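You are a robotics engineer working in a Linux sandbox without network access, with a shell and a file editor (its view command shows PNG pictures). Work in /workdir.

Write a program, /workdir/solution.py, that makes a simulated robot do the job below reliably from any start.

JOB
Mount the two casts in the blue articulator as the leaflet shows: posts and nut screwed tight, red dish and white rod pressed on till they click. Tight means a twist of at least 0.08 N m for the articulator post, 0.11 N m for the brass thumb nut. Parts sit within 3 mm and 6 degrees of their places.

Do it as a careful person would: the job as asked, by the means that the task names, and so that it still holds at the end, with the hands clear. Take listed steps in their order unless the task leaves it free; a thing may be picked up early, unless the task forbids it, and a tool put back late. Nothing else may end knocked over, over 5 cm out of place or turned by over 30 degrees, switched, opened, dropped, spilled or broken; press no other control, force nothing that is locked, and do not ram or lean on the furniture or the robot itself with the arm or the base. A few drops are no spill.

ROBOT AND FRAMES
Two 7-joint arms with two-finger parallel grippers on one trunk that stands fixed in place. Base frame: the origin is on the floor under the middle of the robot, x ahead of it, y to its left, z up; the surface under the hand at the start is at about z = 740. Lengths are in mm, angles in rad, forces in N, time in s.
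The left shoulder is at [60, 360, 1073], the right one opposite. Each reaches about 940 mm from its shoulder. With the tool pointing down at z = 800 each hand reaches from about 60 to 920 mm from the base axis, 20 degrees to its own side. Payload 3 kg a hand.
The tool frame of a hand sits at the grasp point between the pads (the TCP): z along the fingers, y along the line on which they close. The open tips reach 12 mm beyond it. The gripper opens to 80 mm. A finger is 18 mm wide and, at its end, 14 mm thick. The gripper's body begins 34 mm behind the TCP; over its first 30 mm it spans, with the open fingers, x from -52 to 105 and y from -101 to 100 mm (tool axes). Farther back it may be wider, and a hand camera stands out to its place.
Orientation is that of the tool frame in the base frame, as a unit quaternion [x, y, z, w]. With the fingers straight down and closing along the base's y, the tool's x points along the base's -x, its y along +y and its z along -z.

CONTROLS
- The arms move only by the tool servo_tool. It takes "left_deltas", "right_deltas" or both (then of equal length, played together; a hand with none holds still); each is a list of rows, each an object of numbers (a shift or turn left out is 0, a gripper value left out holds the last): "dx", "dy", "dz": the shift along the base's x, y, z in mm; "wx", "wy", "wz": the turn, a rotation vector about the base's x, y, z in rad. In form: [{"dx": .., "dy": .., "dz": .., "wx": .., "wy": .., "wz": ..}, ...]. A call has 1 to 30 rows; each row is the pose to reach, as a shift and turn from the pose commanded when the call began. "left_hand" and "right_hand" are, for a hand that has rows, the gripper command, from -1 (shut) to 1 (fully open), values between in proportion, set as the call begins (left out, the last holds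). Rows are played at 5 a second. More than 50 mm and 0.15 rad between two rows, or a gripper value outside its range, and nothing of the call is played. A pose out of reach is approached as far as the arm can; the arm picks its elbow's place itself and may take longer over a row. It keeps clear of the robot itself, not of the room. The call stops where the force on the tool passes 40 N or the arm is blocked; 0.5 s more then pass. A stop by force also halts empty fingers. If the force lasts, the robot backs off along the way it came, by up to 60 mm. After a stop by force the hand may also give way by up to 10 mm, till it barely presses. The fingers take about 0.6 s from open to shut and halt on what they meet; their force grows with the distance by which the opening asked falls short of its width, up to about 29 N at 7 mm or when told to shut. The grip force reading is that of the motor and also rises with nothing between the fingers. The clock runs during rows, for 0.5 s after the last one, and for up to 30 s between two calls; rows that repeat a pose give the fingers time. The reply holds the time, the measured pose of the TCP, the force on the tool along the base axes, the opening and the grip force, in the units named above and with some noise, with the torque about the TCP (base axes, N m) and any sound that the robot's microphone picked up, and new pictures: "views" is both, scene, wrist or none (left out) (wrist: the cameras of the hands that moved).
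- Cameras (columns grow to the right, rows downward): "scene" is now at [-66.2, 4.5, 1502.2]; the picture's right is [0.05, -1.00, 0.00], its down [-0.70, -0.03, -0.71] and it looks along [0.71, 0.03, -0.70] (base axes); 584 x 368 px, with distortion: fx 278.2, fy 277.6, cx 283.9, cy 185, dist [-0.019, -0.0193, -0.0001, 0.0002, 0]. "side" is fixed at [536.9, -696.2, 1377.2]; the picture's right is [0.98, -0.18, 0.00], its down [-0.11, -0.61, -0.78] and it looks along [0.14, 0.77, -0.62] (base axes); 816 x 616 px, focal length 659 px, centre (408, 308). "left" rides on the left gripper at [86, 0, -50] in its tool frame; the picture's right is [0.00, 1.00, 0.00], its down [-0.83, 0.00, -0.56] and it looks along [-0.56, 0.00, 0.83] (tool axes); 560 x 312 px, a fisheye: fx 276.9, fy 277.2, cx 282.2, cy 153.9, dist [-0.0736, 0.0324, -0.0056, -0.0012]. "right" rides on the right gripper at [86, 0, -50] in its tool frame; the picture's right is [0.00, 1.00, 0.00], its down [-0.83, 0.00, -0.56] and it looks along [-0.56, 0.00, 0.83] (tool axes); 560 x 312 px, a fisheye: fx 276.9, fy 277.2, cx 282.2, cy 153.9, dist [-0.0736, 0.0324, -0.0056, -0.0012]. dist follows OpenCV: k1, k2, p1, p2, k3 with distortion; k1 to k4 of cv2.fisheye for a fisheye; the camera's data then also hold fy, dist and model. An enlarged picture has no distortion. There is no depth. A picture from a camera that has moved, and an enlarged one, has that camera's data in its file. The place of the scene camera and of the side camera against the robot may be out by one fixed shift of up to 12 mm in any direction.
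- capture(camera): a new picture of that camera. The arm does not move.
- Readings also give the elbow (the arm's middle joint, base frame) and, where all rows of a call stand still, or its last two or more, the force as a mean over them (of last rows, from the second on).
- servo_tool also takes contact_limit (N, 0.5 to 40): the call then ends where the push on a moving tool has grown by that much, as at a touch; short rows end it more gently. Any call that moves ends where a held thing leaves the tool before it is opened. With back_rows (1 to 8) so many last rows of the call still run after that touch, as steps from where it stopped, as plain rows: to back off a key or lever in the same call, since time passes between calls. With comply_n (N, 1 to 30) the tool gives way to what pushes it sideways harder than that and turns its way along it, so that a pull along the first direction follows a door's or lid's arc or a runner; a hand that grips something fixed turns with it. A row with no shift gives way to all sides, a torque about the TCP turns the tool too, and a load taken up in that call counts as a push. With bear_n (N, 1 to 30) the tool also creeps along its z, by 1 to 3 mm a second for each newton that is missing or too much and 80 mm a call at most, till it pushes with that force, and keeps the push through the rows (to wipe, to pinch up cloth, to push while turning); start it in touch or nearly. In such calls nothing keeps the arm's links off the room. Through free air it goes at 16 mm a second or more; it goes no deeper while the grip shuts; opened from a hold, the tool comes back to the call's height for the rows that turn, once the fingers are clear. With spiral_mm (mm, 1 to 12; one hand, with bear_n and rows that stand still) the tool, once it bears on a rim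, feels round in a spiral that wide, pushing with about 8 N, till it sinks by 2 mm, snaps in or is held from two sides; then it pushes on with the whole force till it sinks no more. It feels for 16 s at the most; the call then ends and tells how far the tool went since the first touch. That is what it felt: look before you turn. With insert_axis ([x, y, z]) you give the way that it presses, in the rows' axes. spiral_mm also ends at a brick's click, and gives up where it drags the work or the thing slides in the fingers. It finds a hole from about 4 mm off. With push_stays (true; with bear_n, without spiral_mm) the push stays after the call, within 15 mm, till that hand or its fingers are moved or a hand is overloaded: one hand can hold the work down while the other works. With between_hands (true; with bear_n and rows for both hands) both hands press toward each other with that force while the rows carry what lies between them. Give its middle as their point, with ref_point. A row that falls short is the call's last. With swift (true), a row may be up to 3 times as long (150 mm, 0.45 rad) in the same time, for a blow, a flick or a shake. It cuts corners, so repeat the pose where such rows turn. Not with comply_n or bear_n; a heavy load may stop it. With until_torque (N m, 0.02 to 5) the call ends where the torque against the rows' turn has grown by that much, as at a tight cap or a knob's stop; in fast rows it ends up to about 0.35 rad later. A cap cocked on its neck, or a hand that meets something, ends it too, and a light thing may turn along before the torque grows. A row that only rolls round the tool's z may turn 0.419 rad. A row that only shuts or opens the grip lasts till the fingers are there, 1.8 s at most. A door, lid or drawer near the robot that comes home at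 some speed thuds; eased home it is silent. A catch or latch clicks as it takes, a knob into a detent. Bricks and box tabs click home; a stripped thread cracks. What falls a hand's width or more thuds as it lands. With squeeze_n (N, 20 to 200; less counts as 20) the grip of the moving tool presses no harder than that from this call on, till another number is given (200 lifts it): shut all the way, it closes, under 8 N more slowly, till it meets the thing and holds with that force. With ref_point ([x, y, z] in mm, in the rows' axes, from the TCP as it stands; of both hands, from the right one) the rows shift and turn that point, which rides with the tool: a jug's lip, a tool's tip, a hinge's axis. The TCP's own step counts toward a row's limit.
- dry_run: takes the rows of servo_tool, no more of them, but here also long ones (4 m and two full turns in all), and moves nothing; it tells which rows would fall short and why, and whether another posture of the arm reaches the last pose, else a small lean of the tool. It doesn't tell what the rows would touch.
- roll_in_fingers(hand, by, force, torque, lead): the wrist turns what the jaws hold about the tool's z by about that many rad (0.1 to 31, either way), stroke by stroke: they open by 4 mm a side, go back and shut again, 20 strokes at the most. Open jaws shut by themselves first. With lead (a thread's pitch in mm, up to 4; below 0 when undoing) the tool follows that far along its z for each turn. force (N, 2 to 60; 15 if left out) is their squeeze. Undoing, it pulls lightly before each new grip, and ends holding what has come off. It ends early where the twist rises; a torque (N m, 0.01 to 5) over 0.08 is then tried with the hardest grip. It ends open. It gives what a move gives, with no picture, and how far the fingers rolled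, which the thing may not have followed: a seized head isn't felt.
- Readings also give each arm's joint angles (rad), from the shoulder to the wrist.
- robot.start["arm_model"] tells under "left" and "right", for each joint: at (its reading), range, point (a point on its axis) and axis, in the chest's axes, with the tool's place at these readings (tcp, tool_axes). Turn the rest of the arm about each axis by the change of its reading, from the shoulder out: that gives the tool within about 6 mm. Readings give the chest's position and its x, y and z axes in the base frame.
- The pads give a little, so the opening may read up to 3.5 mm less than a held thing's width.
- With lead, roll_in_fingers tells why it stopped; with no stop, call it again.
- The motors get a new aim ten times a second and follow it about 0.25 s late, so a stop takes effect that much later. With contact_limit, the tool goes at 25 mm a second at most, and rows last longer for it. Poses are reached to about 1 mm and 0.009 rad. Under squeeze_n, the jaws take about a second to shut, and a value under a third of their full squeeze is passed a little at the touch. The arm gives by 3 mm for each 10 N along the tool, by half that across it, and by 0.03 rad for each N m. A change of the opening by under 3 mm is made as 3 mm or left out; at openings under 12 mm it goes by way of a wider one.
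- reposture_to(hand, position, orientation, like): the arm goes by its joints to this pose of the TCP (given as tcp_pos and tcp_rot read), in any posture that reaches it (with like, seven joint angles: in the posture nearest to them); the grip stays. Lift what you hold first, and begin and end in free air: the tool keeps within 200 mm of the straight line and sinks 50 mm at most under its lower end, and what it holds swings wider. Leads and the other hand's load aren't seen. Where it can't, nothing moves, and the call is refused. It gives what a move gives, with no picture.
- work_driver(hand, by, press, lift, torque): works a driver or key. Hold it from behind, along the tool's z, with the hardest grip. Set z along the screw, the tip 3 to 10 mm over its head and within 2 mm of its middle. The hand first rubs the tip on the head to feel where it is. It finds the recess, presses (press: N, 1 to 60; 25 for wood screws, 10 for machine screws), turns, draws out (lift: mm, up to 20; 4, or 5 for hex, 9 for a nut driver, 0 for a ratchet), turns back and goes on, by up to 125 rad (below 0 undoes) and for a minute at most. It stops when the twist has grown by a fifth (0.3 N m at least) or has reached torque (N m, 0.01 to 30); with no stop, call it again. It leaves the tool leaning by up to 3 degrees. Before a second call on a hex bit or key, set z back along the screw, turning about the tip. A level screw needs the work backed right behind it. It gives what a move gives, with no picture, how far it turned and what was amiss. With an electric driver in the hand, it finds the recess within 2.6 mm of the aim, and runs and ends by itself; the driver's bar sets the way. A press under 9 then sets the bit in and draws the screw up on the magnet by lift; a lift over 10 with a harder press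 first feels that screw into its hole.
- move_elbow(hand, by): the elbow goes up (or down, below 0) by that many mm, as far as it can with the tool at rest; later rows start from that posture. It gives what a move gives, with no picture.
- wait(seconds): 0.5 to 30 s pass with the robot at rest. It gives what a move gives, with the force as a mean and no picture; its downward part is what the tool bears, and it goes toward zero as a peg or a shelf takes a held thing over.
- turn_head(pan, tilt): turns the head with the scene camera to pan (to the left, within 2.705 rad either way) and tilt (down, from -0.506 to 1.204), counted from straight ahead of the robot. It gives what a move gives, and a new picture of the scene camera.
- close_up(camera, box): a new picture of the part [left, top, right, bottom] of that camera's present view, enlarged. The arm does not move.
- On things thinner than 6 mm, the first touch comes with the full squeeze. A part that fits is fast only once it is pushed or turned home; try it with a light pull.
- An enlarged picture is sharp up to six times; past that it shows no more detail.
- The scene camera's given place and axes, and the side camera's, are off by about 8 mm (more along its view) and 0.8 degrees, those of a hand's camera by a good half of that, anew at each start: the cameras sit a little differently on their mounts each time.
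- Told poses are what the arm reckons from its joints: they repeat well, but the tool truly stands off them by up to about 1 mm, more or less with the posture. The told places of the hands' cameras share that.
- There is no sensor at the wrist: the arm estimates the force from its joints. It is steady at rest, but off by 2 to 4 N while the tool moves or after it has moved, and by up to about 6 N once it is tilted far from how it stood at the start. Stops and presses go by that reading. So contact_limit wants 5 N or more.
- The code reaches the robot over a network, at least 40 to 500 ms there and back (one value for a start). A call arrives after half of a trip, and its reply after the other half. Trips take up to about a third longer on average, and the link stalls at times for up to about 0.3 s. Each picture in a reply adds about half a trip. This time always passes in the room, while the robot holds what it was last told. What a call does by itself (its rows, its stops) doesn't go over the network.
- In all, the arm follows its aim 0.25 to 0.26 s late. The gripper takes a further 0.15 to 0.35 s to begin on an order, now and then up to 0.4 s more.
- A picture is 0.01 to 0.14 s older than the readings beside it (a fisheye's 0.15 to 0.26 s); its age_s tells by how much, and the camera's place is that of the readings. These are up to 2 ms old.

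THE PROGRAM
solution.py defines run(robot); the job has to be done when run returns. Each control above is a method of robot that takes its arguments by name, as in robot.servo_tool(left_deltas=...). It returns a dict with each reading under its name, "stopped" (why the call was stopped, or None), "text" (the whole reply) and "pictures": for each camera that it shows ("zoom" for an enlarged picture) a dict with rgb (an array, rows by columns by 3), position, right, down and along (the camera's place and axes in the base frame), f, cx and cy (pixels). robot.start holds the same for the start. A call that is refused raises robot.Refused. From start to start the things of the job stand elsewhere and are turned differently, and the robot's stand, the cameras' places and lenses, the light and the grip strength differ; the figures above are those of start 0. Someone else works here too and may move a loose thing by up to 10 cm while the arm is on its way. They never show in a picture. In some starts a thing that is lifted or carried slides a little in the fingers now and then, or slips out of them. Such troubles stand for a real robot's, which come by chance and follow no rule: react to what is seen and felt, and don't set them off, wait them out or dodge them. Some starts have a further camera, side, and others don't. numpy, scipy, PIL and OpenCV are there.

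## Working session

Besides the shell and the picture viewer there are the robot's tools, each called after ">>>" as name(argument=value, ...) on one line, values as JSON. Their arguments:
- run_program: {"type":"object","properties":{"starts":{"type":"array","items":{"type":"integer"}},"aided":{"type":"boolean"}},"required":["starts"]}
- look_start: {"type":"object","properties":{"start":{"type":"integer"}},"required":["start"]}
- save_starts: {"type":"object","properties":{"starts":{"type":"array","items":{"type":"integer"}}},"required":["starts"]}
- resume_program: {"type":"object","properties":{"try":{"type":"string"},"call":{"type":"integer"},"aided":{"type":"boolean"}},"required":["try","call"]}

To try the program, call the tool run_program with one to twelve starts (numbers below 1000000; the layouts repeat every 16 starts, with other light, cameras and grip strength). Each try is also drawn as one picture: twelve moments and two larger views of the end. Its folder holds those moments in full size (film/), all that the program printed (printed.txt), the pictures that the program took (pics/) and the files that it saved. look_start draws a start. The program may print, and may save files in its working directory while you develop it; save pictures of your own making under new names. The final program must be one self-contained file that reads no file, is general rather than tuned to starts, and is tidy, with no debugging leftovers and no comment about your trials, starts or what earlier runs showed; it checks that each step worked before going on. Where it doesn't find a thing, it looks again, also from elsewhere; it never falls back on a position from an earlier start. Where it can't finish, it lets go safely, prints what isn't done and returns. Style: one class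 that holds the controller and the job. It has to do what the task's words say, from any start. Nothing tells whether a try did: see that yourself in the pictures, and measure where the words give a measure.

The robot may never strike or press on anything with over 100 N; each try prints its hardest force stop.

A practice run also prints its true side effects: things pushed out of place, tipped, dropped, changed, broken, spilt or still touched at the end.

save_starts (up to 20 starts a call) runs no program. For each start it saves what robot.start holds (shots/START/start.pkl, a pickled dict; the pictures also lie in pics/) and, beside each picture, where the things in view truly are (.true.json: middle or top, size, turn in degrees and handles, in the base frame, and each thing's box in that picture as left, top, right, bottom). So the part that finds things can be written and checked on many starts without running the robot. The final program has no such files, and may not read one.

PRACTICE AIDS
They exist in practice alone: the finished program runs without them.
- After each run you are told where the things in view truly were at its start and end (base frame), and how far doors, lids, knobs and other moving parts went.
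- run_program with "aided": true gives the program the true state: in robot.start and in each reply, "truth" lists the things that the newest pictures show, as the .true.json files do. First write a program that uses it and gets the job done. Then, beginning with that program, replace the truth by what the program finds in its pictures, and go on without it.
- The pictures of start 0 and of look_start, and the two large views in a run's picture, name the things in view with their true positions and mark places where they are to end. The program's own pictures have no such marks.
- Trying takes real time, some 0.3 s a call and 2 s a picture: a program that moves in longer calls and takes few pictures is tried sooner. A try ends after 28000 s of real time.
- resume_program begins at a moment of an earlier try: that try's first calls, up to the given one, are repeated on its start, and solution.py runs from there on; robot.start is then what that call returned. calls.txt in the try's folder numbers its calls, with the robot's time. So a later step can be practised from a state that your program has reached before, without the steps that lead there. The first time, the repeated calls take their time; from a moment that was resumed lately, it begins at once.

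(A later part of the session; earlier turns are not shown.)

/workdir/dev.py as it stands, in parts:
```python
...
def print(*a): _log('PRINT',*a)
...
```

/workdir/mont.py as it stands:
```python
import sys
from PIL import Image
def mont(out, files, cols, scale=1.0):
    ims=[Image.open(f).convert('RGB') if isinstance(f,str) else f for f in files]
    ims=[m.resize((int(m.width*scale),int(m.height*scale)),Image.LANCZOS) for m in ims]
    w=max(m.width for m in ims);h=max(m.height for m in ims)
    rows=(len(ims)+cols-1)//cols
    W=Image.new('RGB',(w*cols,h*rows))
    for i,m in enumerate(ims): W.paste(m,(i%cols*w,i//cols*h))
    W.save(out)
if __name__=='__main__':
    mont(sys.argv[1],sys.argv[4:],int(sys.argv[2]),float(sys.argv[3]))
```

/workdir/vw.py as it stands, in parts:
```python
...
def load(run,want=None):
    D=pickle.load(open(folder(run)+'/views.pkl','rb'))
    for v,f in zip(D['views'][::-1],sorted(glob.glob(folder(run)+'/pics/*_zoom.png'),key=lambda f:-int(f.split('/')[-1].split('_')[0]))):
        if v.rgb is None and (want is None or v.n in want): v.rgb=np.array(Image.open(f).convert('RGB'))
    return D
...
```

>>> run_program(starts=[124,125,126,127,128,129,130,131])

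```text
start 124: the program ran to its end; ended at 2622 s after 935 calls; force stops 0; side effects: ar rest on the floor; picture: runs/043_start124/film.png
truly, at the start (base frame, mm): blue articulator frame middle [740.0, 22.0, 755.0], turned -86.0 degrees; black mounting plate middle [652.0, 173.0, 754.0], turned -90.0 degrees; yellow lower cast middle [652.0, 260.0, 769.0], turned -90.0 degrees; purple bite record middle [650.0, 367.0, 753.0], turned -7.0 degrees; green upper cast middle [752.0, 353.0, 769.0], turned -90.0 degrees; orange mounting plate middle [750.0, 257.0, 765.0], turned -90.0 degrees; blue articulator bow middle [701.0, -260.0, 765.0], turned -90.0 degrees; guide pin middle [728.0, -153.0, 819.0], turned -90.0 degrees; articulator post middle [700.0, -105.0, 800.0], turned -90.0 degrees; articulator post middle [762.0, -105.0, 800.0], turned -90.0 degrees; red guide dish middle [816.0, 370.0, 746.0], turned -15.0 degrees; brass thumb nut middle [598.0, -81.0, 752.0], turned -72.0 degrees; white rest rod middle [645.0, -170.0, 770.0], turned -90.0 degrees; wooden parts board middle [700.0, -205.0, 765.0], turned -90.0 degrees; grey cast board middle [700.0, 265.0, 744.0], turned -90.0 degrees; address label middle [659.0, -430.0, 815.0], turned -90.0 degrees
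truly, at the end (base frame, mm): blue articulator frame middle [690.0, 19.0, 755.0], turned -86.0 degrees; black mounting plate middle [696.0, 20.0, 764.0], turned -86.0 degrees; yellow lower cast middle [693.0, 20.0, 787.0], turned -86.0 degrees; purple bite record middle [685.0, 19.0, 810.0], turned -86.0 degrees; green upper cast middle [693.0, 20.0, 833.0], turned -88.0 degrees; orange mounting plate middle [696.0, 21.0, 867.0], turned -89.0 degrees; blue articulator bow middle [691.0, 20.0, 868.0], turned -87.0 degrees; guide pin middle [728.0, -153.0, 819.0], turned -90.0 degrees; articulator post middle [756.0, 79.0, 810.0], turned -85.0 degrees; articulator post middle [764.0, -30.0, 811.0], turned 8.0 degrees; red guide dish middle [623.0, 15.0, 765.0], turned -11.0 degrees; brass thumb nut middle [695.0, 21.0, 880.0], turned -87.0 degrees; white rest rod middle [394.0, -143.0, 7.0], turned 3.0 degrees; address label middle [659.0, -430.0, 815.0], turned -90.0 degrees; folded teal t-shirt middle [694.0, 532.0, 792.0], turned -90.0 degrees; folded teal t-shirt middle [695.0, 533.0, 771.0], turned -89.0 degrees
orange plate: the orange plate slipped out of the fingers
white rod: the rod slipped out of the fingers
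white rod: found no way to take it
white rod: found no way to take it
white rod: the rod has been moved
white rod: found no way to take it
white rod: found no way to take it
white rod: found no way to take it
white rod: the rod isn't where it was
white rod: found no way to take it
white rod: the rod isn't where it was
white rod: found no way to take it
white rod: found no way to take it
white rod: found no way to take it
white rod: found no way to take it
white rod: found no way to take it
white rod: found no way to take it
Not done: white rod, guide pin.

start 125: the program ran to its end; ended at 1250 s after 426 calls; force stops 0; side effects: none; picture: runs/043_start125/film.png
truly, at the start (base frame, mm): blue articulator frame middle [710.0, 21.0, 755.0], turned -89.0 degrees; black mounting plate middle [652.0, 173.0, 754.0], turned -90.0 degrees; yellow lower cast middle [652.0, 260.0, 769.0], turned -90.0 degrees; purple bite record middle [608.0, 350.0, 753.0], turned 148.0 degrees; green upper cast middle [778.0, 342.0, 769.0], turned -96.0 degrees; orange mounting plate middle [750.0, 257.0, 765.0], turned -90.0 degrees; blue articulator bow middle [660.0, -266.0, 765.0], turned -176.0 degrees; guide pin middle [728.0, -154.0, 819.0], turned -90.0 degrees; articulator post middle [700.0, -105.0, 800.0], turned -90.0 degrees; articulator post middle [762.0, -105.0, 800.0], turned -90.0 degrees; red guide dish middle [750.0, 173.0, 754.0], turned -90.0 degrees; brass thumb nut middle [640.0, -105.0, 755.0], turned -90.0 degrees; white rest rod middle [633.0, -149.0, 755.0], turned 68.0 degrees; grey cast board middle [700.0, 265.0, 744.0], turned -90.0 degrees; address label middle [659.0, -430.0, 815.0], turned -90.0 degrees; wooden parts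 board middle [700.0, -205.0, 765.0], turned -90.0 degrees
truly, at the end (base frame, mm): blue articulator frame middle [684.0, 21.0, 755.0], turned -90.0 degrees; black mounting plate middle [691.0, 22.0, 764.0], turned -90.0 degrees; yellow lower cast middle [688.0, 22.0, 787.0], turned -91.0 degrees; purple bite record middle [680.0, 23.0, 810.0], turned -92.0 degrees; green upper cast middle [688.0, 22.0, 833.0], turned -92.0 degrees; orange mounting plate middle [691.0, 22.0, 867.0], turned -91.0 degrees; blue articulator bow middle [686.0, 22.0, 868.0], turned -89.0 degrees; guide pin middle [617.0, 21.0, 839.0], turned -90.0 degrees; articulator post middle [754.0, 77.0, 810.0], turned -91.0 degrees; articulator post middle [755.0, -33.0, 810.0], turned -89.0 degrees; red guide dish middle [616.0, 21.0, 764.0], turned -91.0 degrees; brass thumb nut middle [691.0, 22.0, 880.0], turned -124.0 degrees; white rest rod middle [739.0, 22.0, 895.0], turned 81.0 degrees; address label middle [659.0, -430.0, 815.0], turned -90.0 degrees; folded teal t-shirt middle [694.0, 532.0, 792.0], turned -90.0 degrees; folded teal t-shirt middle [695.0, 533.0, 771.0], turned -89.0 degrees
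white rod: a part had to be moved first
The casts are mounted.

start 126: the program ran to its end; ended at 1495 s after 511 calls; force stops 0; side effects: none; picture: runs/043_start126/film.png
truly, at the start (base frame, mm): blue articulator frame middle [742.0, 27.0, 755.0], turned -91.0 degrees; black mounting plate middle [652.0, 173.0, 754.0], turned -90.0 degrees; yellow lower cast middle [652.0, 260.0, 769.0], turned -90.0 degrees; purple bite record middle [649.0, 353.0, 753.0], turned -90.0 degrees; green upper cast middle [719.0, 356.0, 769.0], turned 79.0 degrees; orange mounting plate middle [750.0, 257.0, 765.0], turned -90.0 degrees; blue articulator bow middle [700.0, -260.0, 765.0], turned -90.0 degrees; guide pin middle [728.0, -153.0, 819.0], turned -90.0 degrees; articulator post middle [700.0, -105.0, 800.0], turned -90.0 degrees; articulator post middle [762.0, -105.0, 800.0], turned -90.0 degrees; red guide dish middle [801.0, 338.0, 753.0], turned -72.0 degrees; brass thumb nut middle [613.0, -84.0, 755.0], turned -90.0 degrees; white rest rod middle [669.0, -147.0, 755.0], turned -4.0 degrees; grey cast board middle [700.0, 265.0, 744.0], turned -90.0 degrees; address label middle [659.0, -430.0, 815.0], turned -90.0 degrees; label feeder middle [691.0, -430.0, 777.0], turned -90.0 degrees
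truly, at the end (base frame, mm): blue articulator frame middle [633.0, 29.0, 755.0], turned -92.0 degrees; black mounting plate middle [640.0, 29.0, 764.0], turned -92.0 degrees; yellow lower cast middle [637.0, 29.0, 787.0], turned -93.0 degrees; purple bite record middle [628.0, 30.0, 810.0], turned -93.0 degrees; green upper cast middle [636.0, 30.0, 833.0], turned -94.0 degrees; orange mounting plate middle [639.0, 29.0, 867.0], turned -94.0 degrees; blue articulator bow middle [634.0, 29.0, 868.0], turned -92.0 degrees; guide pin middle [565.0, 32.0, 839.0], turned -138.0 degrees; articulator post middle [705.0, 82.0, 810.0], turned -62.0 degrees; articulator post middle [701.0, -28.0, 810.0], turned -76.0 degrees; red guide dish middle [565.0, 32.0, 764.0], turned -74.0 degrees; brass thumb nut middle [639.0, 29.0, 880.0], turned -126.0 degrees; white rest rod middle [687.0, 27.0, 895.0], turned 104.0 degrees; address label middle [659.0, -430.0, 815.0], turned -90.0 degrees; folded teal t-shirt middle [694.0, 532.0, 792.0], turned -90.0 degrees; folded teal t-shirt middle [695.0, 533.0, 771.0], turned -89.0 degrees
right post: the post slipped out of the fingers
right post: a part had to be moved first
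right post: the post isn't where it was
right post: the right post has turned too far in the fingers
The casts are mounted.

start 127: the program ran to its end; ended at 1407 s after 440 calls; force stops 0; side effects: none; picture: runs/043_start127/film.png
truly, at the start (base frame, mm): blue articulator frame middle [750.0, 80.0, 755.0], turned -90.0 degrees; black mounting plate middle [639.0, 217.0, 754.0], turned -88.0 degrees; yellow lower cast middle [637.0, 304.0, 769.0], turned -88.0 degrees; purple bite record middle [608.0, 387.0, 753.0], turned 149.0 degrees; green upper cast middle [736.0, 387.0, 769.0], turned -158.0 degrees; orange mounting plate middle [734.0, 303.0, 765.0], turned -88.0 degrees; blue articulator bow middle [700.0, -210.0, 765.0], turned -90.0 degrees; guide pin middle [728.0, -103.0, 819.0], turned -90.0 degrees; articulator post middle [700.0, -55.0, 800.0], turned -90.0 degrees; articulator post middle [762.0, -55.0, 800.0], turned -90.0 degrees; red guide dish middle [737.0, 219.0, 754.0], turned -88.0 degrees; brass thumb nut middle [656.0, -39.0, 755.0], turned -138.0 degrees; white rest rod middle [672.0, -104.0, 755.0], turned 113.0 degrees; grey cast board middle [684.0, 310.0, 744.0], turned -88.0 degrees; address label middle [659.0, -380.0, 815.0], turned -90.0 degrees; wooden parts board middle [700.0, -155.0, 765.0], turned -90.0 degrees
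truly, at the end (base frame, mm): blue articulator frame middle [652.0, 82.0, 755.0], turned -89.0 degrees; black mounting plate middle [659.0, 82.0, 764.0], turned -89.0 degrees; yellow lower cast middle [656.0, 83.0, 787.0], turned -90.0 degrees; purple bite record middle [648.0, 83.0, 810.0], turned -91.0 degrees; green upper cast middle [656.0, 83.0, 833.0], turned -92.0 degrees; orange mounting plate middle [658.0, 82.0, 867.0], turned -90.0 degrees; blue articulator bow middle [653.0, 82.0, 868.0], turned -89.0 degrees; guide pin middle [585.0, 80.0, 839.0], turned -75.0 degrees; articulator post middle [722.0, 138.0, 810.0], turned -89.0 degrees; articulator post middle [723.0, 28.0, 810.0], turned -89.0 degrees; red guide dish middle [584.0, 81.0, 764.0], turned -92.0 degrees; brass thumb nut middle [658.0, 82.0, 880.0], turned -173.0 degrees; white rest rod middle [706.0, 83.0, 895.0], turned 124.0 degrees; folded teal t-shirt middle [694.0, 582.0, 792.0], turned -90.0 degrees; address label middle [659.0, -380.0, 815.0], turned -90.0 degrees; folded teal t-shirt middle [695.0, 583.0, 771.0], turned -89.0 degrees
upper cast: the upper cast isn't where it was
white rod: the rod slipped out of the fingers
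The casts are mounted.

start 128: the program ran to its end; ended at 1261 s after 396 calls; force stops 0; side effects: none; picture: runs/043_start128/film.png
truly, at the start (base frame, mm): blue articulator frame middle [750.0, 30.0, 755.0], turned -90.0 degrees; black mounting plate middle [671.0, 166.0, 754.0], turned -87.0 degrees; yellow lower cast middle [668.0, 253.0, 769.0], turned -87.0 degrees; purple bite record middle [638.0, 355.0, 753.0], turned 88.0 degrees; green upper cast middle [763.0, 350.0, 769.0], turned -87.0 degrees; orange mounting plate middle [765.0, 254.0, 765.0], turned -87.0 degrees; blue articulator bow middle [691.0, -272.0, 765.0], turned 81.0 degrees; guide pin middle [749.0, -152.0, 819.0], turned -89.0 degrees; articulator post middle [721.0, -103.0, 800.0], turned -89.0 degrees; articulator post middle [783.0, -102.0, 800.0], turned -89.0 degrees; red guide dish middle [769.0, 170.0, 754.0], turned -87.0 degrees; brass thumb nut middle [661.0, -104.0, 755.0], turned -89.0 degrees; white rest rod middle [666.0, -141.0, 755.0], turned -60.0 degrees; address label middle [659.0, -430.0, 815.0], turned -90.0 degrees; wooden parts board middle [722.0, -203.0, 765.0], turned -89.0 degrees; label feeder middle [691.0, -430.0, 777.0], turned -90.0 degrees
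truly, at the end (base frame, mm): blue articulator frame middle [650.0, 31.0, 755.0], turned -90.0 degrees; black mounting plate middle [656.0, 31.0, 764.0], turned -90.0 degrees; yellow lower cast middle [654.0, 30.0, 787.0], turned -90.0 degrees; purple bite record middle [645.0, 31.0, 810.0], turned -90.0 degrees; green upper cast middle [653.0, 31.0, 833.0], turned -92.0 degrees; orange mounting plate middle [656.0, 30.0, 867.0], turned -92.0 degrees; blue articulator bow middle [651.0, 30.0, 868.0], turned -90.0 degrees; guide pin middle [582.0, 30.0, 839.0], turned -100.0 degrees; articulator post middle [720.0, 86.0, 810.0], turned -29.0 degrees; articulator post middle [721.0, -24.0, 810.0], turned -87.0 degrees; red guide dish middle [582.0, 30.0, 764.0], turned -89.0 degrees; brass thumb nut middle [656.0, 30.0, 880.0], turned -123.0 degrees; white rest rod middle [704.0, 30.0, 895.0], turned 80.0 degrees; address label middle [659.0, -430.0, 815.0], turned -90.0 degrees; folded teal t-shirt middle [694.0, 532.0, 792.0], turned -90.0 degrees; folded teal t-shirt middle [695.0, 533.0, 771.0], turned -89.0 degrees
The casts are mounted.

start 129: the program ran to its end; ended at 1249 s after 418 calls; force stops 1, the hardest at 40 N; side effects: none; picture: runs/043_start129/film.png
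truly, at the start (base frame, mm): blue articulator frame middle [800.0, 130.0, 755.0], turned -90.0 degrees; black mounting plate middle [702.0, 273.0, 754.0], turned -90.0 degrees; yellow lower cast middle [702.0, 360.0, 769.0], turned -90.0 degrees; purple bite record middle [682.0, 448.0, 753.0], turned 154.0 degrees; green upper cast middle [802.0, 453.0, 769.0], turned -90.0 degrees; orange mounting plate middle [800.0, 357.0, 765.0], turned -90.0 degrees; blue articulator bow middle [750.0, -160.0, 765.0], turned -90.0 degrees; guide pin middle [778.0, -53.0, 819.0], turned -90.0 degrees; articulator post middle [750.0, -5.0, 800.0], turned -90.0 degrees; articulator post middle [812.0, -5.0, 800.0], turned -90.0 degrees; red guide dish middle [800.0, 273.0, 754.0], turned -90.0 degrees; brass thumb nut middle [705.0, 21.0, 755.0], turned 47.0 degrees; white rest rod middle [679.0, -48.0, 755.0], turned -126.0 degrees; address label middle [709.0, -330.0, 815.0], turned -90.0 degrees; label feeder middle [741.0, -330.0, 777.0], turned -90.0 degrees; grey cast board middle [750.0, 365.0, 744.0], turned -90.0 degrees
truly, at the end (base frame, mm): blue articulator frame middle [681.0, 132.0, 755.0], turned -90.0 degrees; black mounting plate middle [687.0, 131.0, 764.0], turned -89.0 degrees; yellow lower cast middle [684.0, 131.0, 787.0], turned -90.0 degrees; purple bite record middle [675.0, 131.0, 810.0], turned -91.0 degrees; green upper cast middle [684.0, 132.0, 833.0], turned -92.0 degrees; orange mounting plate middle [686.0, 132.0, 867.0], turned -92.0 degrees; blue articulator bow middle [681.0, 132.0, 868.0], turned -90.0 degrees; guide pin middle [612.0, 132.0, 839.0], turned -20.0 degrees; articulator post middle [750.0, 187.0, 811.0], turned -90.0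 degrees; articulator post middle [751.0, 77.0, 811.0], turned -87.0 degrees; red guide dish middle [613.0, 131.0, 764.0], turned -92.0 degrees; brass thumb nut middle [686.0, 132.0, 880.0], turned -41.0 degrees; white rest rod middle [734.0, 131.0, 895.0], turned -129.0 degrees; folded teal t-shirt middle [744.0, 632.0, 792.0], turned -90.0 degrees; address label middle [709.0, -330.0, 815.0], turned -90.0 degrees; folded teal t-shirt middle [745.0, 633.0, 771.0], turned -89.0 degrees
left post: the post slid in the fingers
left post: the post slid in the fingers
red dish: the dish isn't where it was
The casts are mounted.

start 130: the program ran to its end; ended at 1441 s after 473 calls; force stops 0; side effects: none; picture: runs/043_start130/film.png
truly, at the start (base frame, mm): blue articulator frame middle [750.0, -20.0, 755.0], turned -90.0 degrees; black mounting plate middle [652.0, 123.0, 754.0], turned -90.0 degrees; yellow lower cast middle [609.0, 201.0, 769.0], turned -103.0 degrees; purple bite record middle [622.0, 304.0, 753.0], turned 125.0 degrees; green upper cast middle [809.0, 282.0, 767.0], turned -158.0 degrees; orange mounting plate middle [750.0, 207.0, 765.0], turned -90.0 degrees; blue articulator bow middle [700.0, -310.0, 765.0], turned -90.0 degrees; guide pin middle [728.0, -203.0, 819.0], turned -90.0 degrees; articulator post middle [700.0, -155.0, 800.0], turned -90.0 degrees; articulator post middle [762.0, -155.0, 800.0], turned -90.0 degrees; red guide dish middle [750.0, 123.0, 754.0], turned -90.0 degrees; brass thumb nut middle [647.0, -119.0, 752.0], turned 21.0 degrees; white rest rod middle [645.0, -220.0, 770.0], turned -90.0 degrees; address label middle [659.0, -480.0, 815.0], turned -90.0 degrees; label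 feeder middle [691.0, -480.0, 777.0], turned -90.0 degrees; wooden parts board middle [700.0, -255.0, 765.0], turned -90.0 degrees
truly, at the end (base frame, mm): blue articulator frame middle [672.0, -21.0, 755.0], turned -90.0 degrees; black mounting plate middle [678.0, -21.0, 764.0], turned -91.0 degrees; yellow lower cast middle [676.0, -21.0, 787.0], turned -92.0 degrees; purple bite record middle [667.0, -20.0, 810.0], turned -93.0 degrees; green upper cast middle [675.0, -21.0, 833.0], turned -92.0 degrees; orange mounting plate middle [678.0, -21.0, 867.0], turned -92.0 degrees; blue articulator bow middle [673.0, -22.0, 868.0], turned -90.0 degrees; guide pin middle [605.0, -22.0, 839.0], turned -92.0 degrees; articulator post middle [743.0, 34.0, 810.0], turned -64.0 degrees; articulator post middle [742.0, -76.0, 811.0], turned -119.0 degrees; red guide dish middle [604.0, -20.0, 764.0], turned -91.0 degrees; brass thumb nut middle [678.0, -21.0, 880.0], turned 7.0 degrees; white rest rod middle [727.0, -21.0, 895.0], turned -91.0 degrees; address label middle [659.0, -480.0, 815.0], turned -90.0 degrees; folded teal t-shirt middle [694.0, 482.0, 792.0], turned -90.0 degrees; label feeder middle [691.0, -480.0, 777.0], turned -90.0 degrees
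left post: the post slid in the fingers
right post: the post slid in the fingers
bow: the bow slipped out of the fingers
bow: the bow slipped out of the fingers
The casts are mounted.

start 131: the program ran to its end; ended at 1294 s after 423 calls; force stops 0; side effects: none; picture: runs/043_start131/film.png
truly, at the start (base frame, mm): blue articulator frame middle [791.0, 69.0, 755.0], turned -94.0 degrees; black mounting plate middle [701.0, 216.0, 754.0], turned -89.0 degrees; yellow lower cast middle [700.0, 303.0, 769.0], turned -89.0 degrees; purple bite record middle [695.0, 396.0, 753.0], turned -89.0 degrees; green upper cast middle [798.0, 398.0, 769.0], turned -89.0 degrees; orange mounting plate middle [798.0, 302.0, 765.0], turned -89.0 degrees; blue articulator bow middle [750.0, -210.0, 765.0], turned -90.0 degrees; guide pin middle [778.0, -103.0, 819.0], turned -90.0 degrees; articulator post middle [750.0, -55.0, 800.0], turned -90.0 degrees; articulator post middle [812.0, -55.0, 800.0], turned -90.0 degrees; red guide dish middle [799.0, 218.0, 754.0], turned -89.0 degrees; brass thumb nut middle [690.0, -55.0, 755.0], turned -90.0 degrees; white rest rod middle [705.0, -106.0, 755.0], turned 12.0 degrees; address label middle [709.0, -380.0, 815.0], turned -90.0 degrees; wooden parts board middle [750.0, -155.0, 765.0], turned -90.0 degrees; label feeder middle [741.0, -380.0, 777.0], turned -90.0 degrees
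truly, at the end (base frame, mm): blue articulator frame middle [681.0, 77.0, 755.0], turned -93.0 degrees; black mounting plate middle [687.0, 77.0, 764.0], turned -93.0 degrees; yellow lower cast middle [685.0, 77.0, 787.0], turned -94.0 degrees; purple bite record middle [676.0, 78.0, 810.0], turned -94.0 degrees; green upper cast middle [684.0, 77.0, 833.0], turned -95.0 degrees; orange mounting plate middle [686.0, 76.0, 867.0], turned -96.0 degrees; blue articulator bow middle [681.0, 77.0, 868.0], turned -94.0 degrees; guide pin middle [613.0, 81.0, 839.0], turned -100.0 degrees; articulator post middle [754.0, 128.0, 811.0], turned -90.0 degrees; articulator post middle [748.0, 18.0, 810.0], turned -92.0 degrees; red guide dish middle [613.0, 80.0, 764.0], turned -94.0 degrees; brass thumb nut middle [686.0, 76.0, 880.0], turned -119.0 degrees; white rest rod middle [735.0, 73.0, 895.0], turned 41.0 degrees; address label middle [709.0, -380.0, 815.0], turned -90.0 degrees; folded teal t-shirt middle [744.0, 582.0, 792.0], turned -90.0 degrees; folded teal t-shirt middle [745.0, 583.0, 771.0], turned -89.0 degrees
white rod: a part had to be moved first
The casts are mounted.
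```

```bash
cd /workdir; md5sum solution.py; cat pm.py | head -40; ls runs/043_start124/pics | wc -l; awk '{print $1,$2,$4}' runs/043_start124/calls.txt | sed -n '300,480p' | awk '{printf "%s:%s:%s  ", $1,$2,substr($3,1,3)} END {print ""}'
```

```text
ab30f9efe0b237ba781944c4fb558c0d  solution.py
# python pm.py RUN START n.. : montage of plain-run pictures by call number (file number = call number - off)
import sys,glob,json
from PIL import Image,ImageDraw
from mont import mont
d='/workdir/runs/%03d_start%s'%(int(sys.argv[1]),sys.argv[2])
calls=[int(l.split()[0]) for l in open(d+'/calls.txt') if 'close_up' in l]
files=sorted(glob.glob(d+'/pics/*_zoom.png'),key=lambda f:int(f.split('/')[-1].split('_')[0]))
F=dict(zip(calls,files)); ims=[]
for a in sys.argv[3:]:
    x=list(map(int,a.split('-')))
    for n in range(x[0],x[-1]+1):
        if n in F:
            im=Image.open(F[n]).convert('RGB'); ImageDraw.Draw(im).text((4,4),str(n),fill=(255,255,0)); ims.append(im); print(n,json.load(open(F[n][:-3]+'json'))['position'],end=' ')
n=len(ims); cols=n if n<=3 else 2 if n==4 else 3 if n<=9 else 4
mont('/workdir/m.png',ims,cols,min(1,1200/560/cols))
780
300:858.8:ser  301:862.2:ser  302:863.7:ser  303:865.7:ser  304:866.0:clo  305:871.2:ser  306:871.5:clo  307:877.7:ser  308:881.6:ser  309:881.9:clo  310:886.5:ser  311:886.8:clo  312:892.1:ser  313:892.5:clo  314:893.0:clo  315:900.0:ser  316:901.2:ser  317:901.5:clo  318:903.2:ser  319:907.5:ser  320:908.7:ser  321:910.6:ser  322:912.6:ser  323:919.4:ser  324:922.7:ser  325:923.0:clo  326:924.7:ser  327:926.0:ser  328:928.2:ser  329:929.5:ser  330:931.7:ser  331:932.0:clo  332:936.4:ser  333:936.8:clo  334:939.7:ser  335:944.0:ser  336:945.2:ser  337:1009.0:rol  338:1070.9:rol  339:1105.8:rol  340:1118.0:rol  341:1119.0:ser  342:1121.2:ser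  343:1123.1:ser  344:1123.4:clo  345:1128.0:ser  346:1128.3:clo  347:1132.8:ser  348:1137.0:ser  349:1137.3:clo  350:1142.0:ser  351:1142.3:clo  352:1145.8:ser  353:1146.1:clo  354:1146.6:clo  355:1152.6:ser  356:1153.0:clo  357:1155.1:ser  358:1159.3:ser  359:1160.5:ser  360:1162.0:ser  361:1164.0:ser  362:1167.4:ser  363:1169.5:ser  364:1171.3:ser  365:1171.6:clo  366:1177.7:ser  367:1178.0:clo  368:1181.8:ser  369:1182.1:clo  370:1191.3:ser  371:1193.1:ser  372:1193.4:clo  373:1195.4:ser  374:1195.7:clo  375:1197.7:ser  376:1198.0:clo  377:1200.2:ser  378:1200.5:clo  379:1204.5:ser  380:1206.4:ser  381:1206.8:clo  382:1208.8:ser  383:1209.1:clo  384:1211.1:ser  385:1211.4:clo  386:1213.5:ser  387:1213.9:clo  388:1216.8:ser  389:1217.1:clo  390:1221.8:ser  391:1222.2:clo  392:1229.3:ser  393:1230.7:ser  394:1231.0:clo  395:1241.4:ser  396:1241.7:clo  397:1246.7:ser  398:1247.1:clo  399:1251.9:ser  400:1252.2:clo  401:1252.7:clo  402:1279.6:ser  403:1279.9:clo  404:1282.9:ser  405:1283.2:clo  406:1285.5:ser  407:1285.8:clo  408:1293.4:ser  409:1295.1:ser  410:1295.5:clo  411:1297.6:ser  412:1297.9:clo  413:1299.9:ser  414:1300.2:clo  415:1302.2:ser  416:1302.6:clo  417:1306.5:ser  418:1308.5:ser  419:1308.8:clo  420:1310.8:ser  421:1311.2:clo  422:1313.3:ser  423:1313.6:clo  424:1315.8:ser  425:1316.1:clo  426:1319.0:ser  427:1319.3:clo  428:1324.1:ser  429:1324.4:clo  430:1331.5:ser  431:1332.9:ser  432:1333.2:clo  433:1343.6:ser  434:1343.9:clo  435:1347.9:ser  436:1348.2:clo  437:1353.9:ser  438:1354.2:clo  439:1354.7:clo  440:1381.0:ser  441:1381.3:clo  442:1385.3:ser  443:1385.7:clo  444:1388.0:ser  445:1388.3:clo  446:1394.2:ser  447:1395.9:ser  448:1396.2:clo  449:1398.3:ser  450:1398.7:clo  451:1400.8:ser  452:1401.1:clo  453:1403.3:ser  454:1403.6:clo  455:1407.5:ser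  456:1409.5:ser  457:1409.8:clo  458:1412.0:ser  459:1412.3:clo  460:1414.4:ser  461:1414.8:clo  462:1416.9:ser  463:1417.2:clo  464:1420.1:ser  465:1420.5:clo  466:1425.2:ser  467:1425.5:clo  468:1432.6:ser  469:1434.0:ser  470:1434.3:clo  471:1443.8:ser  472:1447.8:ser  473:1448.2:clo  474:1453.0:ser  475:1453.3:clo  476:1456.6:ser  477:1456.9:clo  478:1457.4:clo  479:1459.7:ser  480:1460.0:clo  
```

View /workdir/runs/043_start124/film.png

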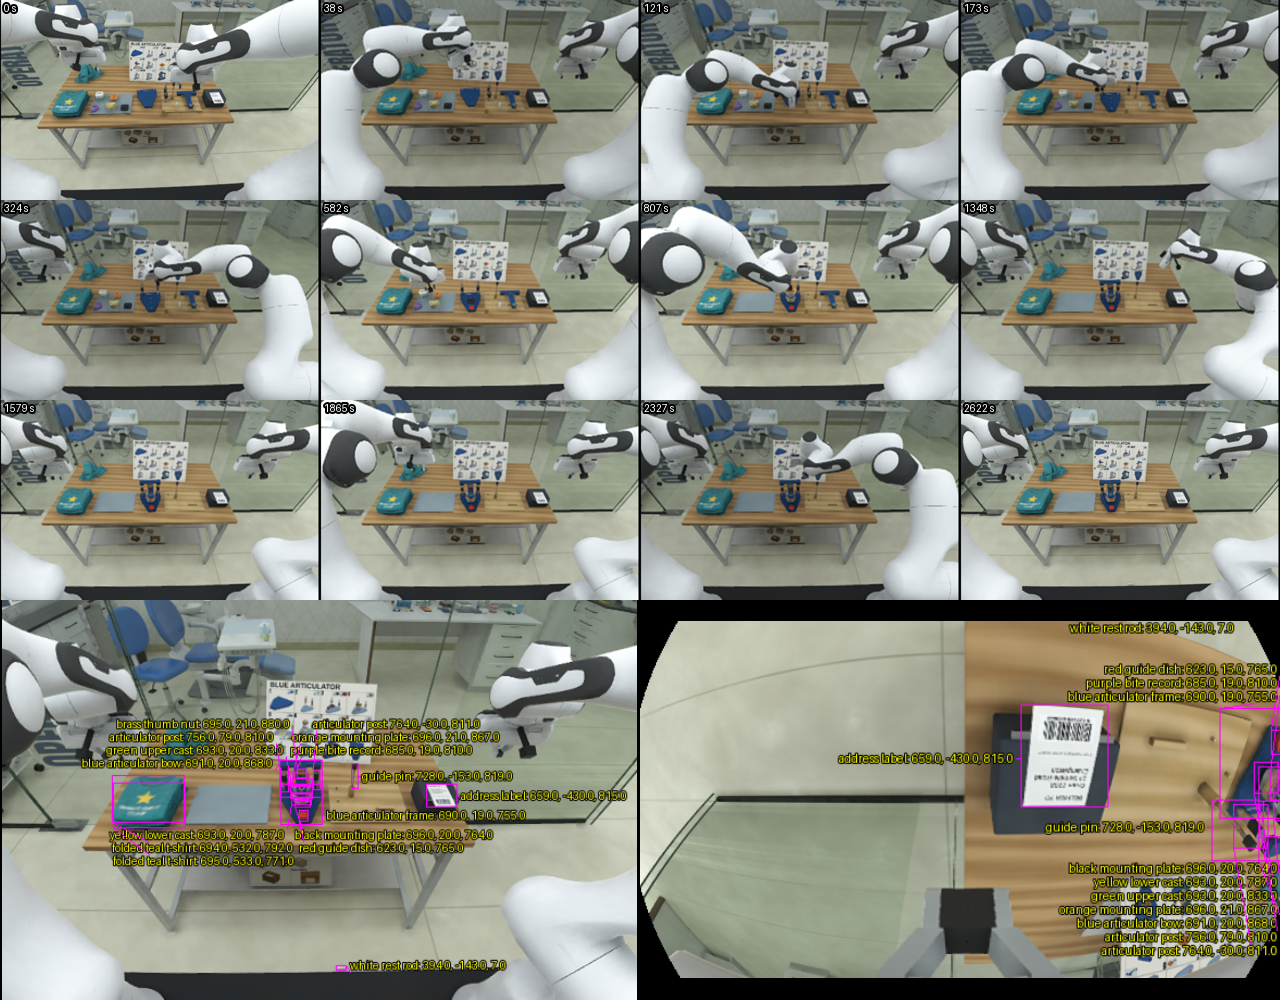

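```bash
cd /workdir && python pm.py 43 124 346-378; echo; sed -n 345,372p runs/043_start124/calls.txt
```

```text
346 [566.3, -27.4, 1001.3] 349 [584.6, 20.4, 1013.1] 351 [666.8, -116.5, 982.7] 353 [679.8, -228.2, 936.3] 354 [679.8, -228.2, 936.3] 356 [557.5, -219.9, 856.1] 365 [557.6, -183.0, 1035.5] 367 [739.7, -215.7, 1035.1] 369 [619.6, -362.1, 954.3] 372 [611.7, 442.0, 1074.9] 374 [611.6, 312.3, 1074.9] 376 [611.9, 181.7, 1075.3] 378 [611.9, 52.2, 1075.0] 
345 1128.0 s servo_tool
346 1128.3 s close_up
347 1132.8 s servo_tool
348 1137.0 s servo_tool
349 1137.3 s close_up
350 1142.0 s servo_tool
351 1142.3 s close_up
352 1145.8 s servo_tool
353 1146.1 s close_up
354 1146.6 s close_up
355 1152.6 s servo_tool
356 1153.0 s close_up
357 1155.1 s servo_tool
358 1159.3 s servo_tool
359 1160.5 s servo_tool
360 1162.0 s servo_tool
361 1164.0 s servo_tool
362 1167.4 s servo_tool
363 1169.5 s servo_tool
364 1171.3 s servo_tool
365 1171.6 s close_up
366 1177.7 s servo_tool
367 1178.0 s close_up
368 1181.8 s servo_tool
369 1182.1 s close_up
370 1191.3 s servo_tool
371 1193.1 s servo_tool
372 1193.4 s close_up
```

View /workdir/m.png

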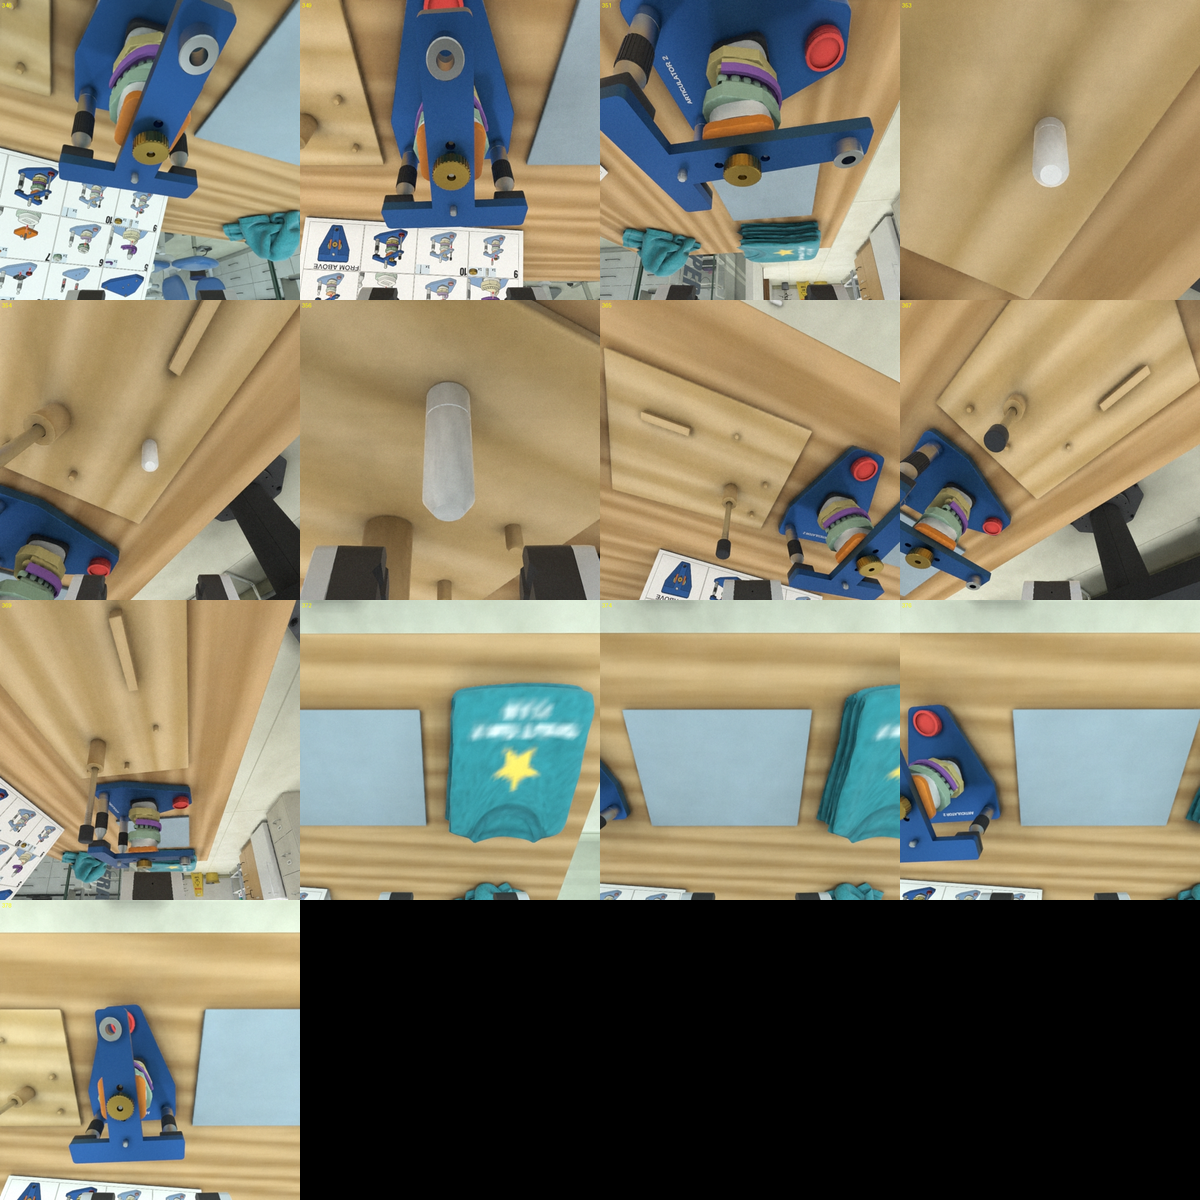

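```bash
cd /workdir && python - <<'E'
import glob,json
d='runs/043_start124'
calls=[int(l.split()[0]) for l in open(d+'/calls.txt') if 'close_up' in l]
files=sorted(glob.glob(d+'/pics/*_zoom.png'),key=lambda f:int(f.split('/')[-1].split('_')[0]))
low=[]
for n,f in zip(calls,files):
    if n>365:
        p=json.load(open(f[:-3]+'json'))['position']
        if p[2]<960: low.append((n,[round(x) for x in p]))
print(low)
L=[l.split() for l in open(d+'/calls.txt')]
run=0
for l in L[365:]:
    if l[3]=='servo_tool': run+=1
    else:
        if run>=4: print('moves without a picture:',run,'before',l[0])
        run=0
E
python pm.py 43 124 396-407; echo; grep -n "slid in the fingers\|found no way" solution.py
```

```text
[(369, [620, -362, 954]), (389, [515, -44, 914]), (391, [716, -123, 955]), (394, [619, 145, 954]), (396, [767, -103, 897]), (400, [734, -28, 934]), (401, [734, -28, 934]), (403, [724, -75, 954]), (405, [776, -215, 954]), (427, [515, -45, 914]), (429, [716, -123, 955]), (432, [620, 145, 956]), (434, [748, -222, 900]), (436, [813, -415, 938]), (438, [755, -79, 939]), (439, [755, -79, 939]), (441, [723, -147, 954]), (443, [761, -362, 955]), (465, [515, -45, 915]), (467, [716, -123, 954]), (470, [619, 144, 955]), (504, [514, -46, 915]), (506, [716, -123, 954]), (509, [618, 144, 955]), (511, [719, -85, 936]), (515, [731, -8, 936]), (516, [731, -8, 936]), (518, [726, -70, 955]), (520, [776, -211, 954]), (542, [514, -46, 915]), (544, [716, -123, 955]), (547, [618, 143, 954]), (549, [764, -100, 903]), (553, [731, -24, 941]), (554, [731, -24, 941]), (556, [721, -102, 954]), (558, [773, -242, 955]), (560, [735, -28, 954]), (580, [514, -45, 914]), (582, [716, -123, 955]), (585, [619, 144, 955]), (587, [764, -97, 902]), (591, [730, -20, 940]), (592, [730, -20, 940]), (594,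 [726, -78, 954]), (596, [777, -218, 954]), (618, [514, -45, 914]), (620, [716, -123, 955]), (623, [618, 144, 956]), (625, [750, -230, 897]), (627, [816, -422, 936]), (629, [756, -87, 936]), (630, [756, -87, 936]), (632, [720, -156, 954]), (634, [759, -370, 954]), (656, [515, -46, 914]), (658, [715, -124, 955]), (661, [618, 143, 955]), (663, [722, -66, 937]), (670, [726, -75, 955]), (672, [776, -216, 954]), (694, [515, -47, 914]), (696, [715, -123, 955]), (699, [619, 143, 955]), (701, [751, -221, 897]), (703, [816, -413, 935]), (705, [758, -78, 936]), (706, [758, -78, 936]), (708, [722, -146, 954]), (710, [760, -362, 954]), (732, [514, -46, 914]), (734, [715, -123, 956]), (737, [618, 144, 955]), (739, [722, -63, 936]), (746, [725, -80, 954]), (748, [776, -219, 954]), (770, [515, -46, 914]), (772, [715, -123, 955]), (775, [618, 144, 955]), (777, [751, -230, 896]), (779, [815, -422, 933]), (781, [756, -86, 935]), (782, [756, -87, 935]), (784, [722, -155, 954]), (786, [759, -370, 954]), (808, [515, -46, 914]), (810, [715, -123, 955]), (813, [618, 143, 956]), (815, [722, -63, 936]), (822, [725, -79, 955]), (824, [775, -218, 954]), (846, [514, -46, 914]), (848, [716, -123, 954]), (851, [618, 144, 955]), (853, [751, -230, 897]), (855, [816, -422, 935]), (857, [757, -86, 935]), (858, [757, -86, 935]), (860, [722, -156, 954]), (862, [760, -370, 955]), (884, [514, -47, 915]), (886, [715, -123, 954]), (889, [619, 144, 955]), (891, [721, -75, 938]), (898, [726, -69, 954]), (900, [777, -210, 955]), (922, [515, -47, 914]), (924, [715, -123, 955]), (927, [618, 144, 955]), (929, [763, -96, 901]), (933, [729, -22, 941]), (934, [729, -22, 941])]
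396 [766.9, -103.1, 896.8] 398 [804.9, -341.6, 979.7] 400 [734.1, -27.8, 934.1] 401 [734.1, -27.9, 934.1] 403 [724.4, -74.9, 954.5] 405 [776.2, -215.4, 953.6] 407 [815.1, -297.5, 985.6] 
1678:        raise Setback(f"the {part.kind} slid in the fingers")
1974:                raise Setback("found no way to take it")
2284:            raise Setback("found no way to take it")
```

View /workdir/m.png

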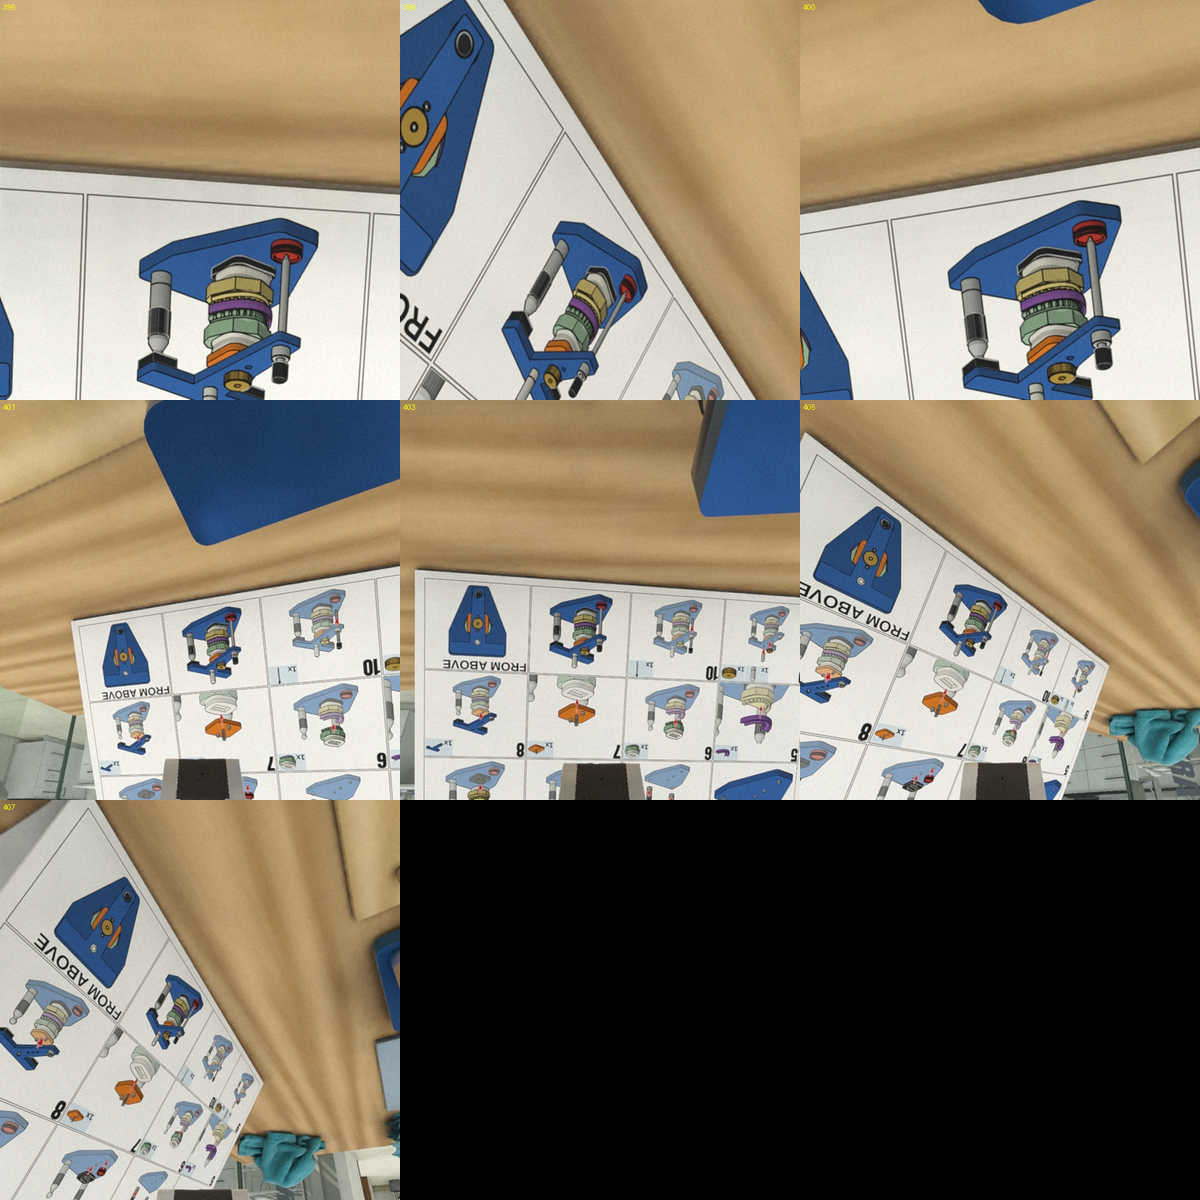

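```bash
cd /workdir; md5sum solution.py runs/042_start116/solution.py runs/043_start131/solution.py; python -m py_compile solution.py && echo compiles; grep -n "^class \|^def run\|^import\|^from" solution.py; grep -n -i "open(\|pickle\|truth\|imread\|np.load\|imwrite\|\.save(" solution.py | head; grep -n "print(" solution.py; grep -n "0\.13\|0\.17" solution.py | head
```

```text
ab30f9efe0b237ba781944c4fb558c0d  solution.py
ab30f9efe0b237ba781944c4fb558c0d  runs/042_start116/solution.py
ab30f9efe0b237ba781944c4fb558c0d  runs/043_start131/solution.py
compiles
8:from collections import Counter, defaultdict
9:from functools import cache
10:from itertools import islice, product
11:from types import SimpleNamespace as Record
13:import cv2
14:import numpy as np
15:from scipy import ndimage
16:from scipy.spatial import cKDTree
17:from scipy.spatial.transform import Rotation
1569:class Mounting:
2458:def run(robot):
2440:            print(f"{name}: {trouble}")
2455:        print(f"Not done: {left}." if left else "The casts are mounted.")
107:    "blue": (-0.44, 0.37, 0.17, 0.14, -0.9, 0, 300),
108:    "red": (0.85, -0.04, 0.17, 0.08, 0, 0, 300),
113:    "brass": (0.24, -0.73, 0.08, 0.13, -0.75, 30, 170),
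550:    leaflet_step("left post", "post", "frame", (70, 55, 18), 12.5, 8.5, twist=0.13),
551:    leaflet_step("right post", "post", "frame", (70, -55, 18), 12.5, 8.5, twist=0.13),
559:    leaflet_step("nut", "nut", "bow", (0, 0, 22), 11, 8.8, twist=0.17),
1748:        half = np.clip(radius * norm(local) / local[2] ** 2, 0.17, 0.75)
```

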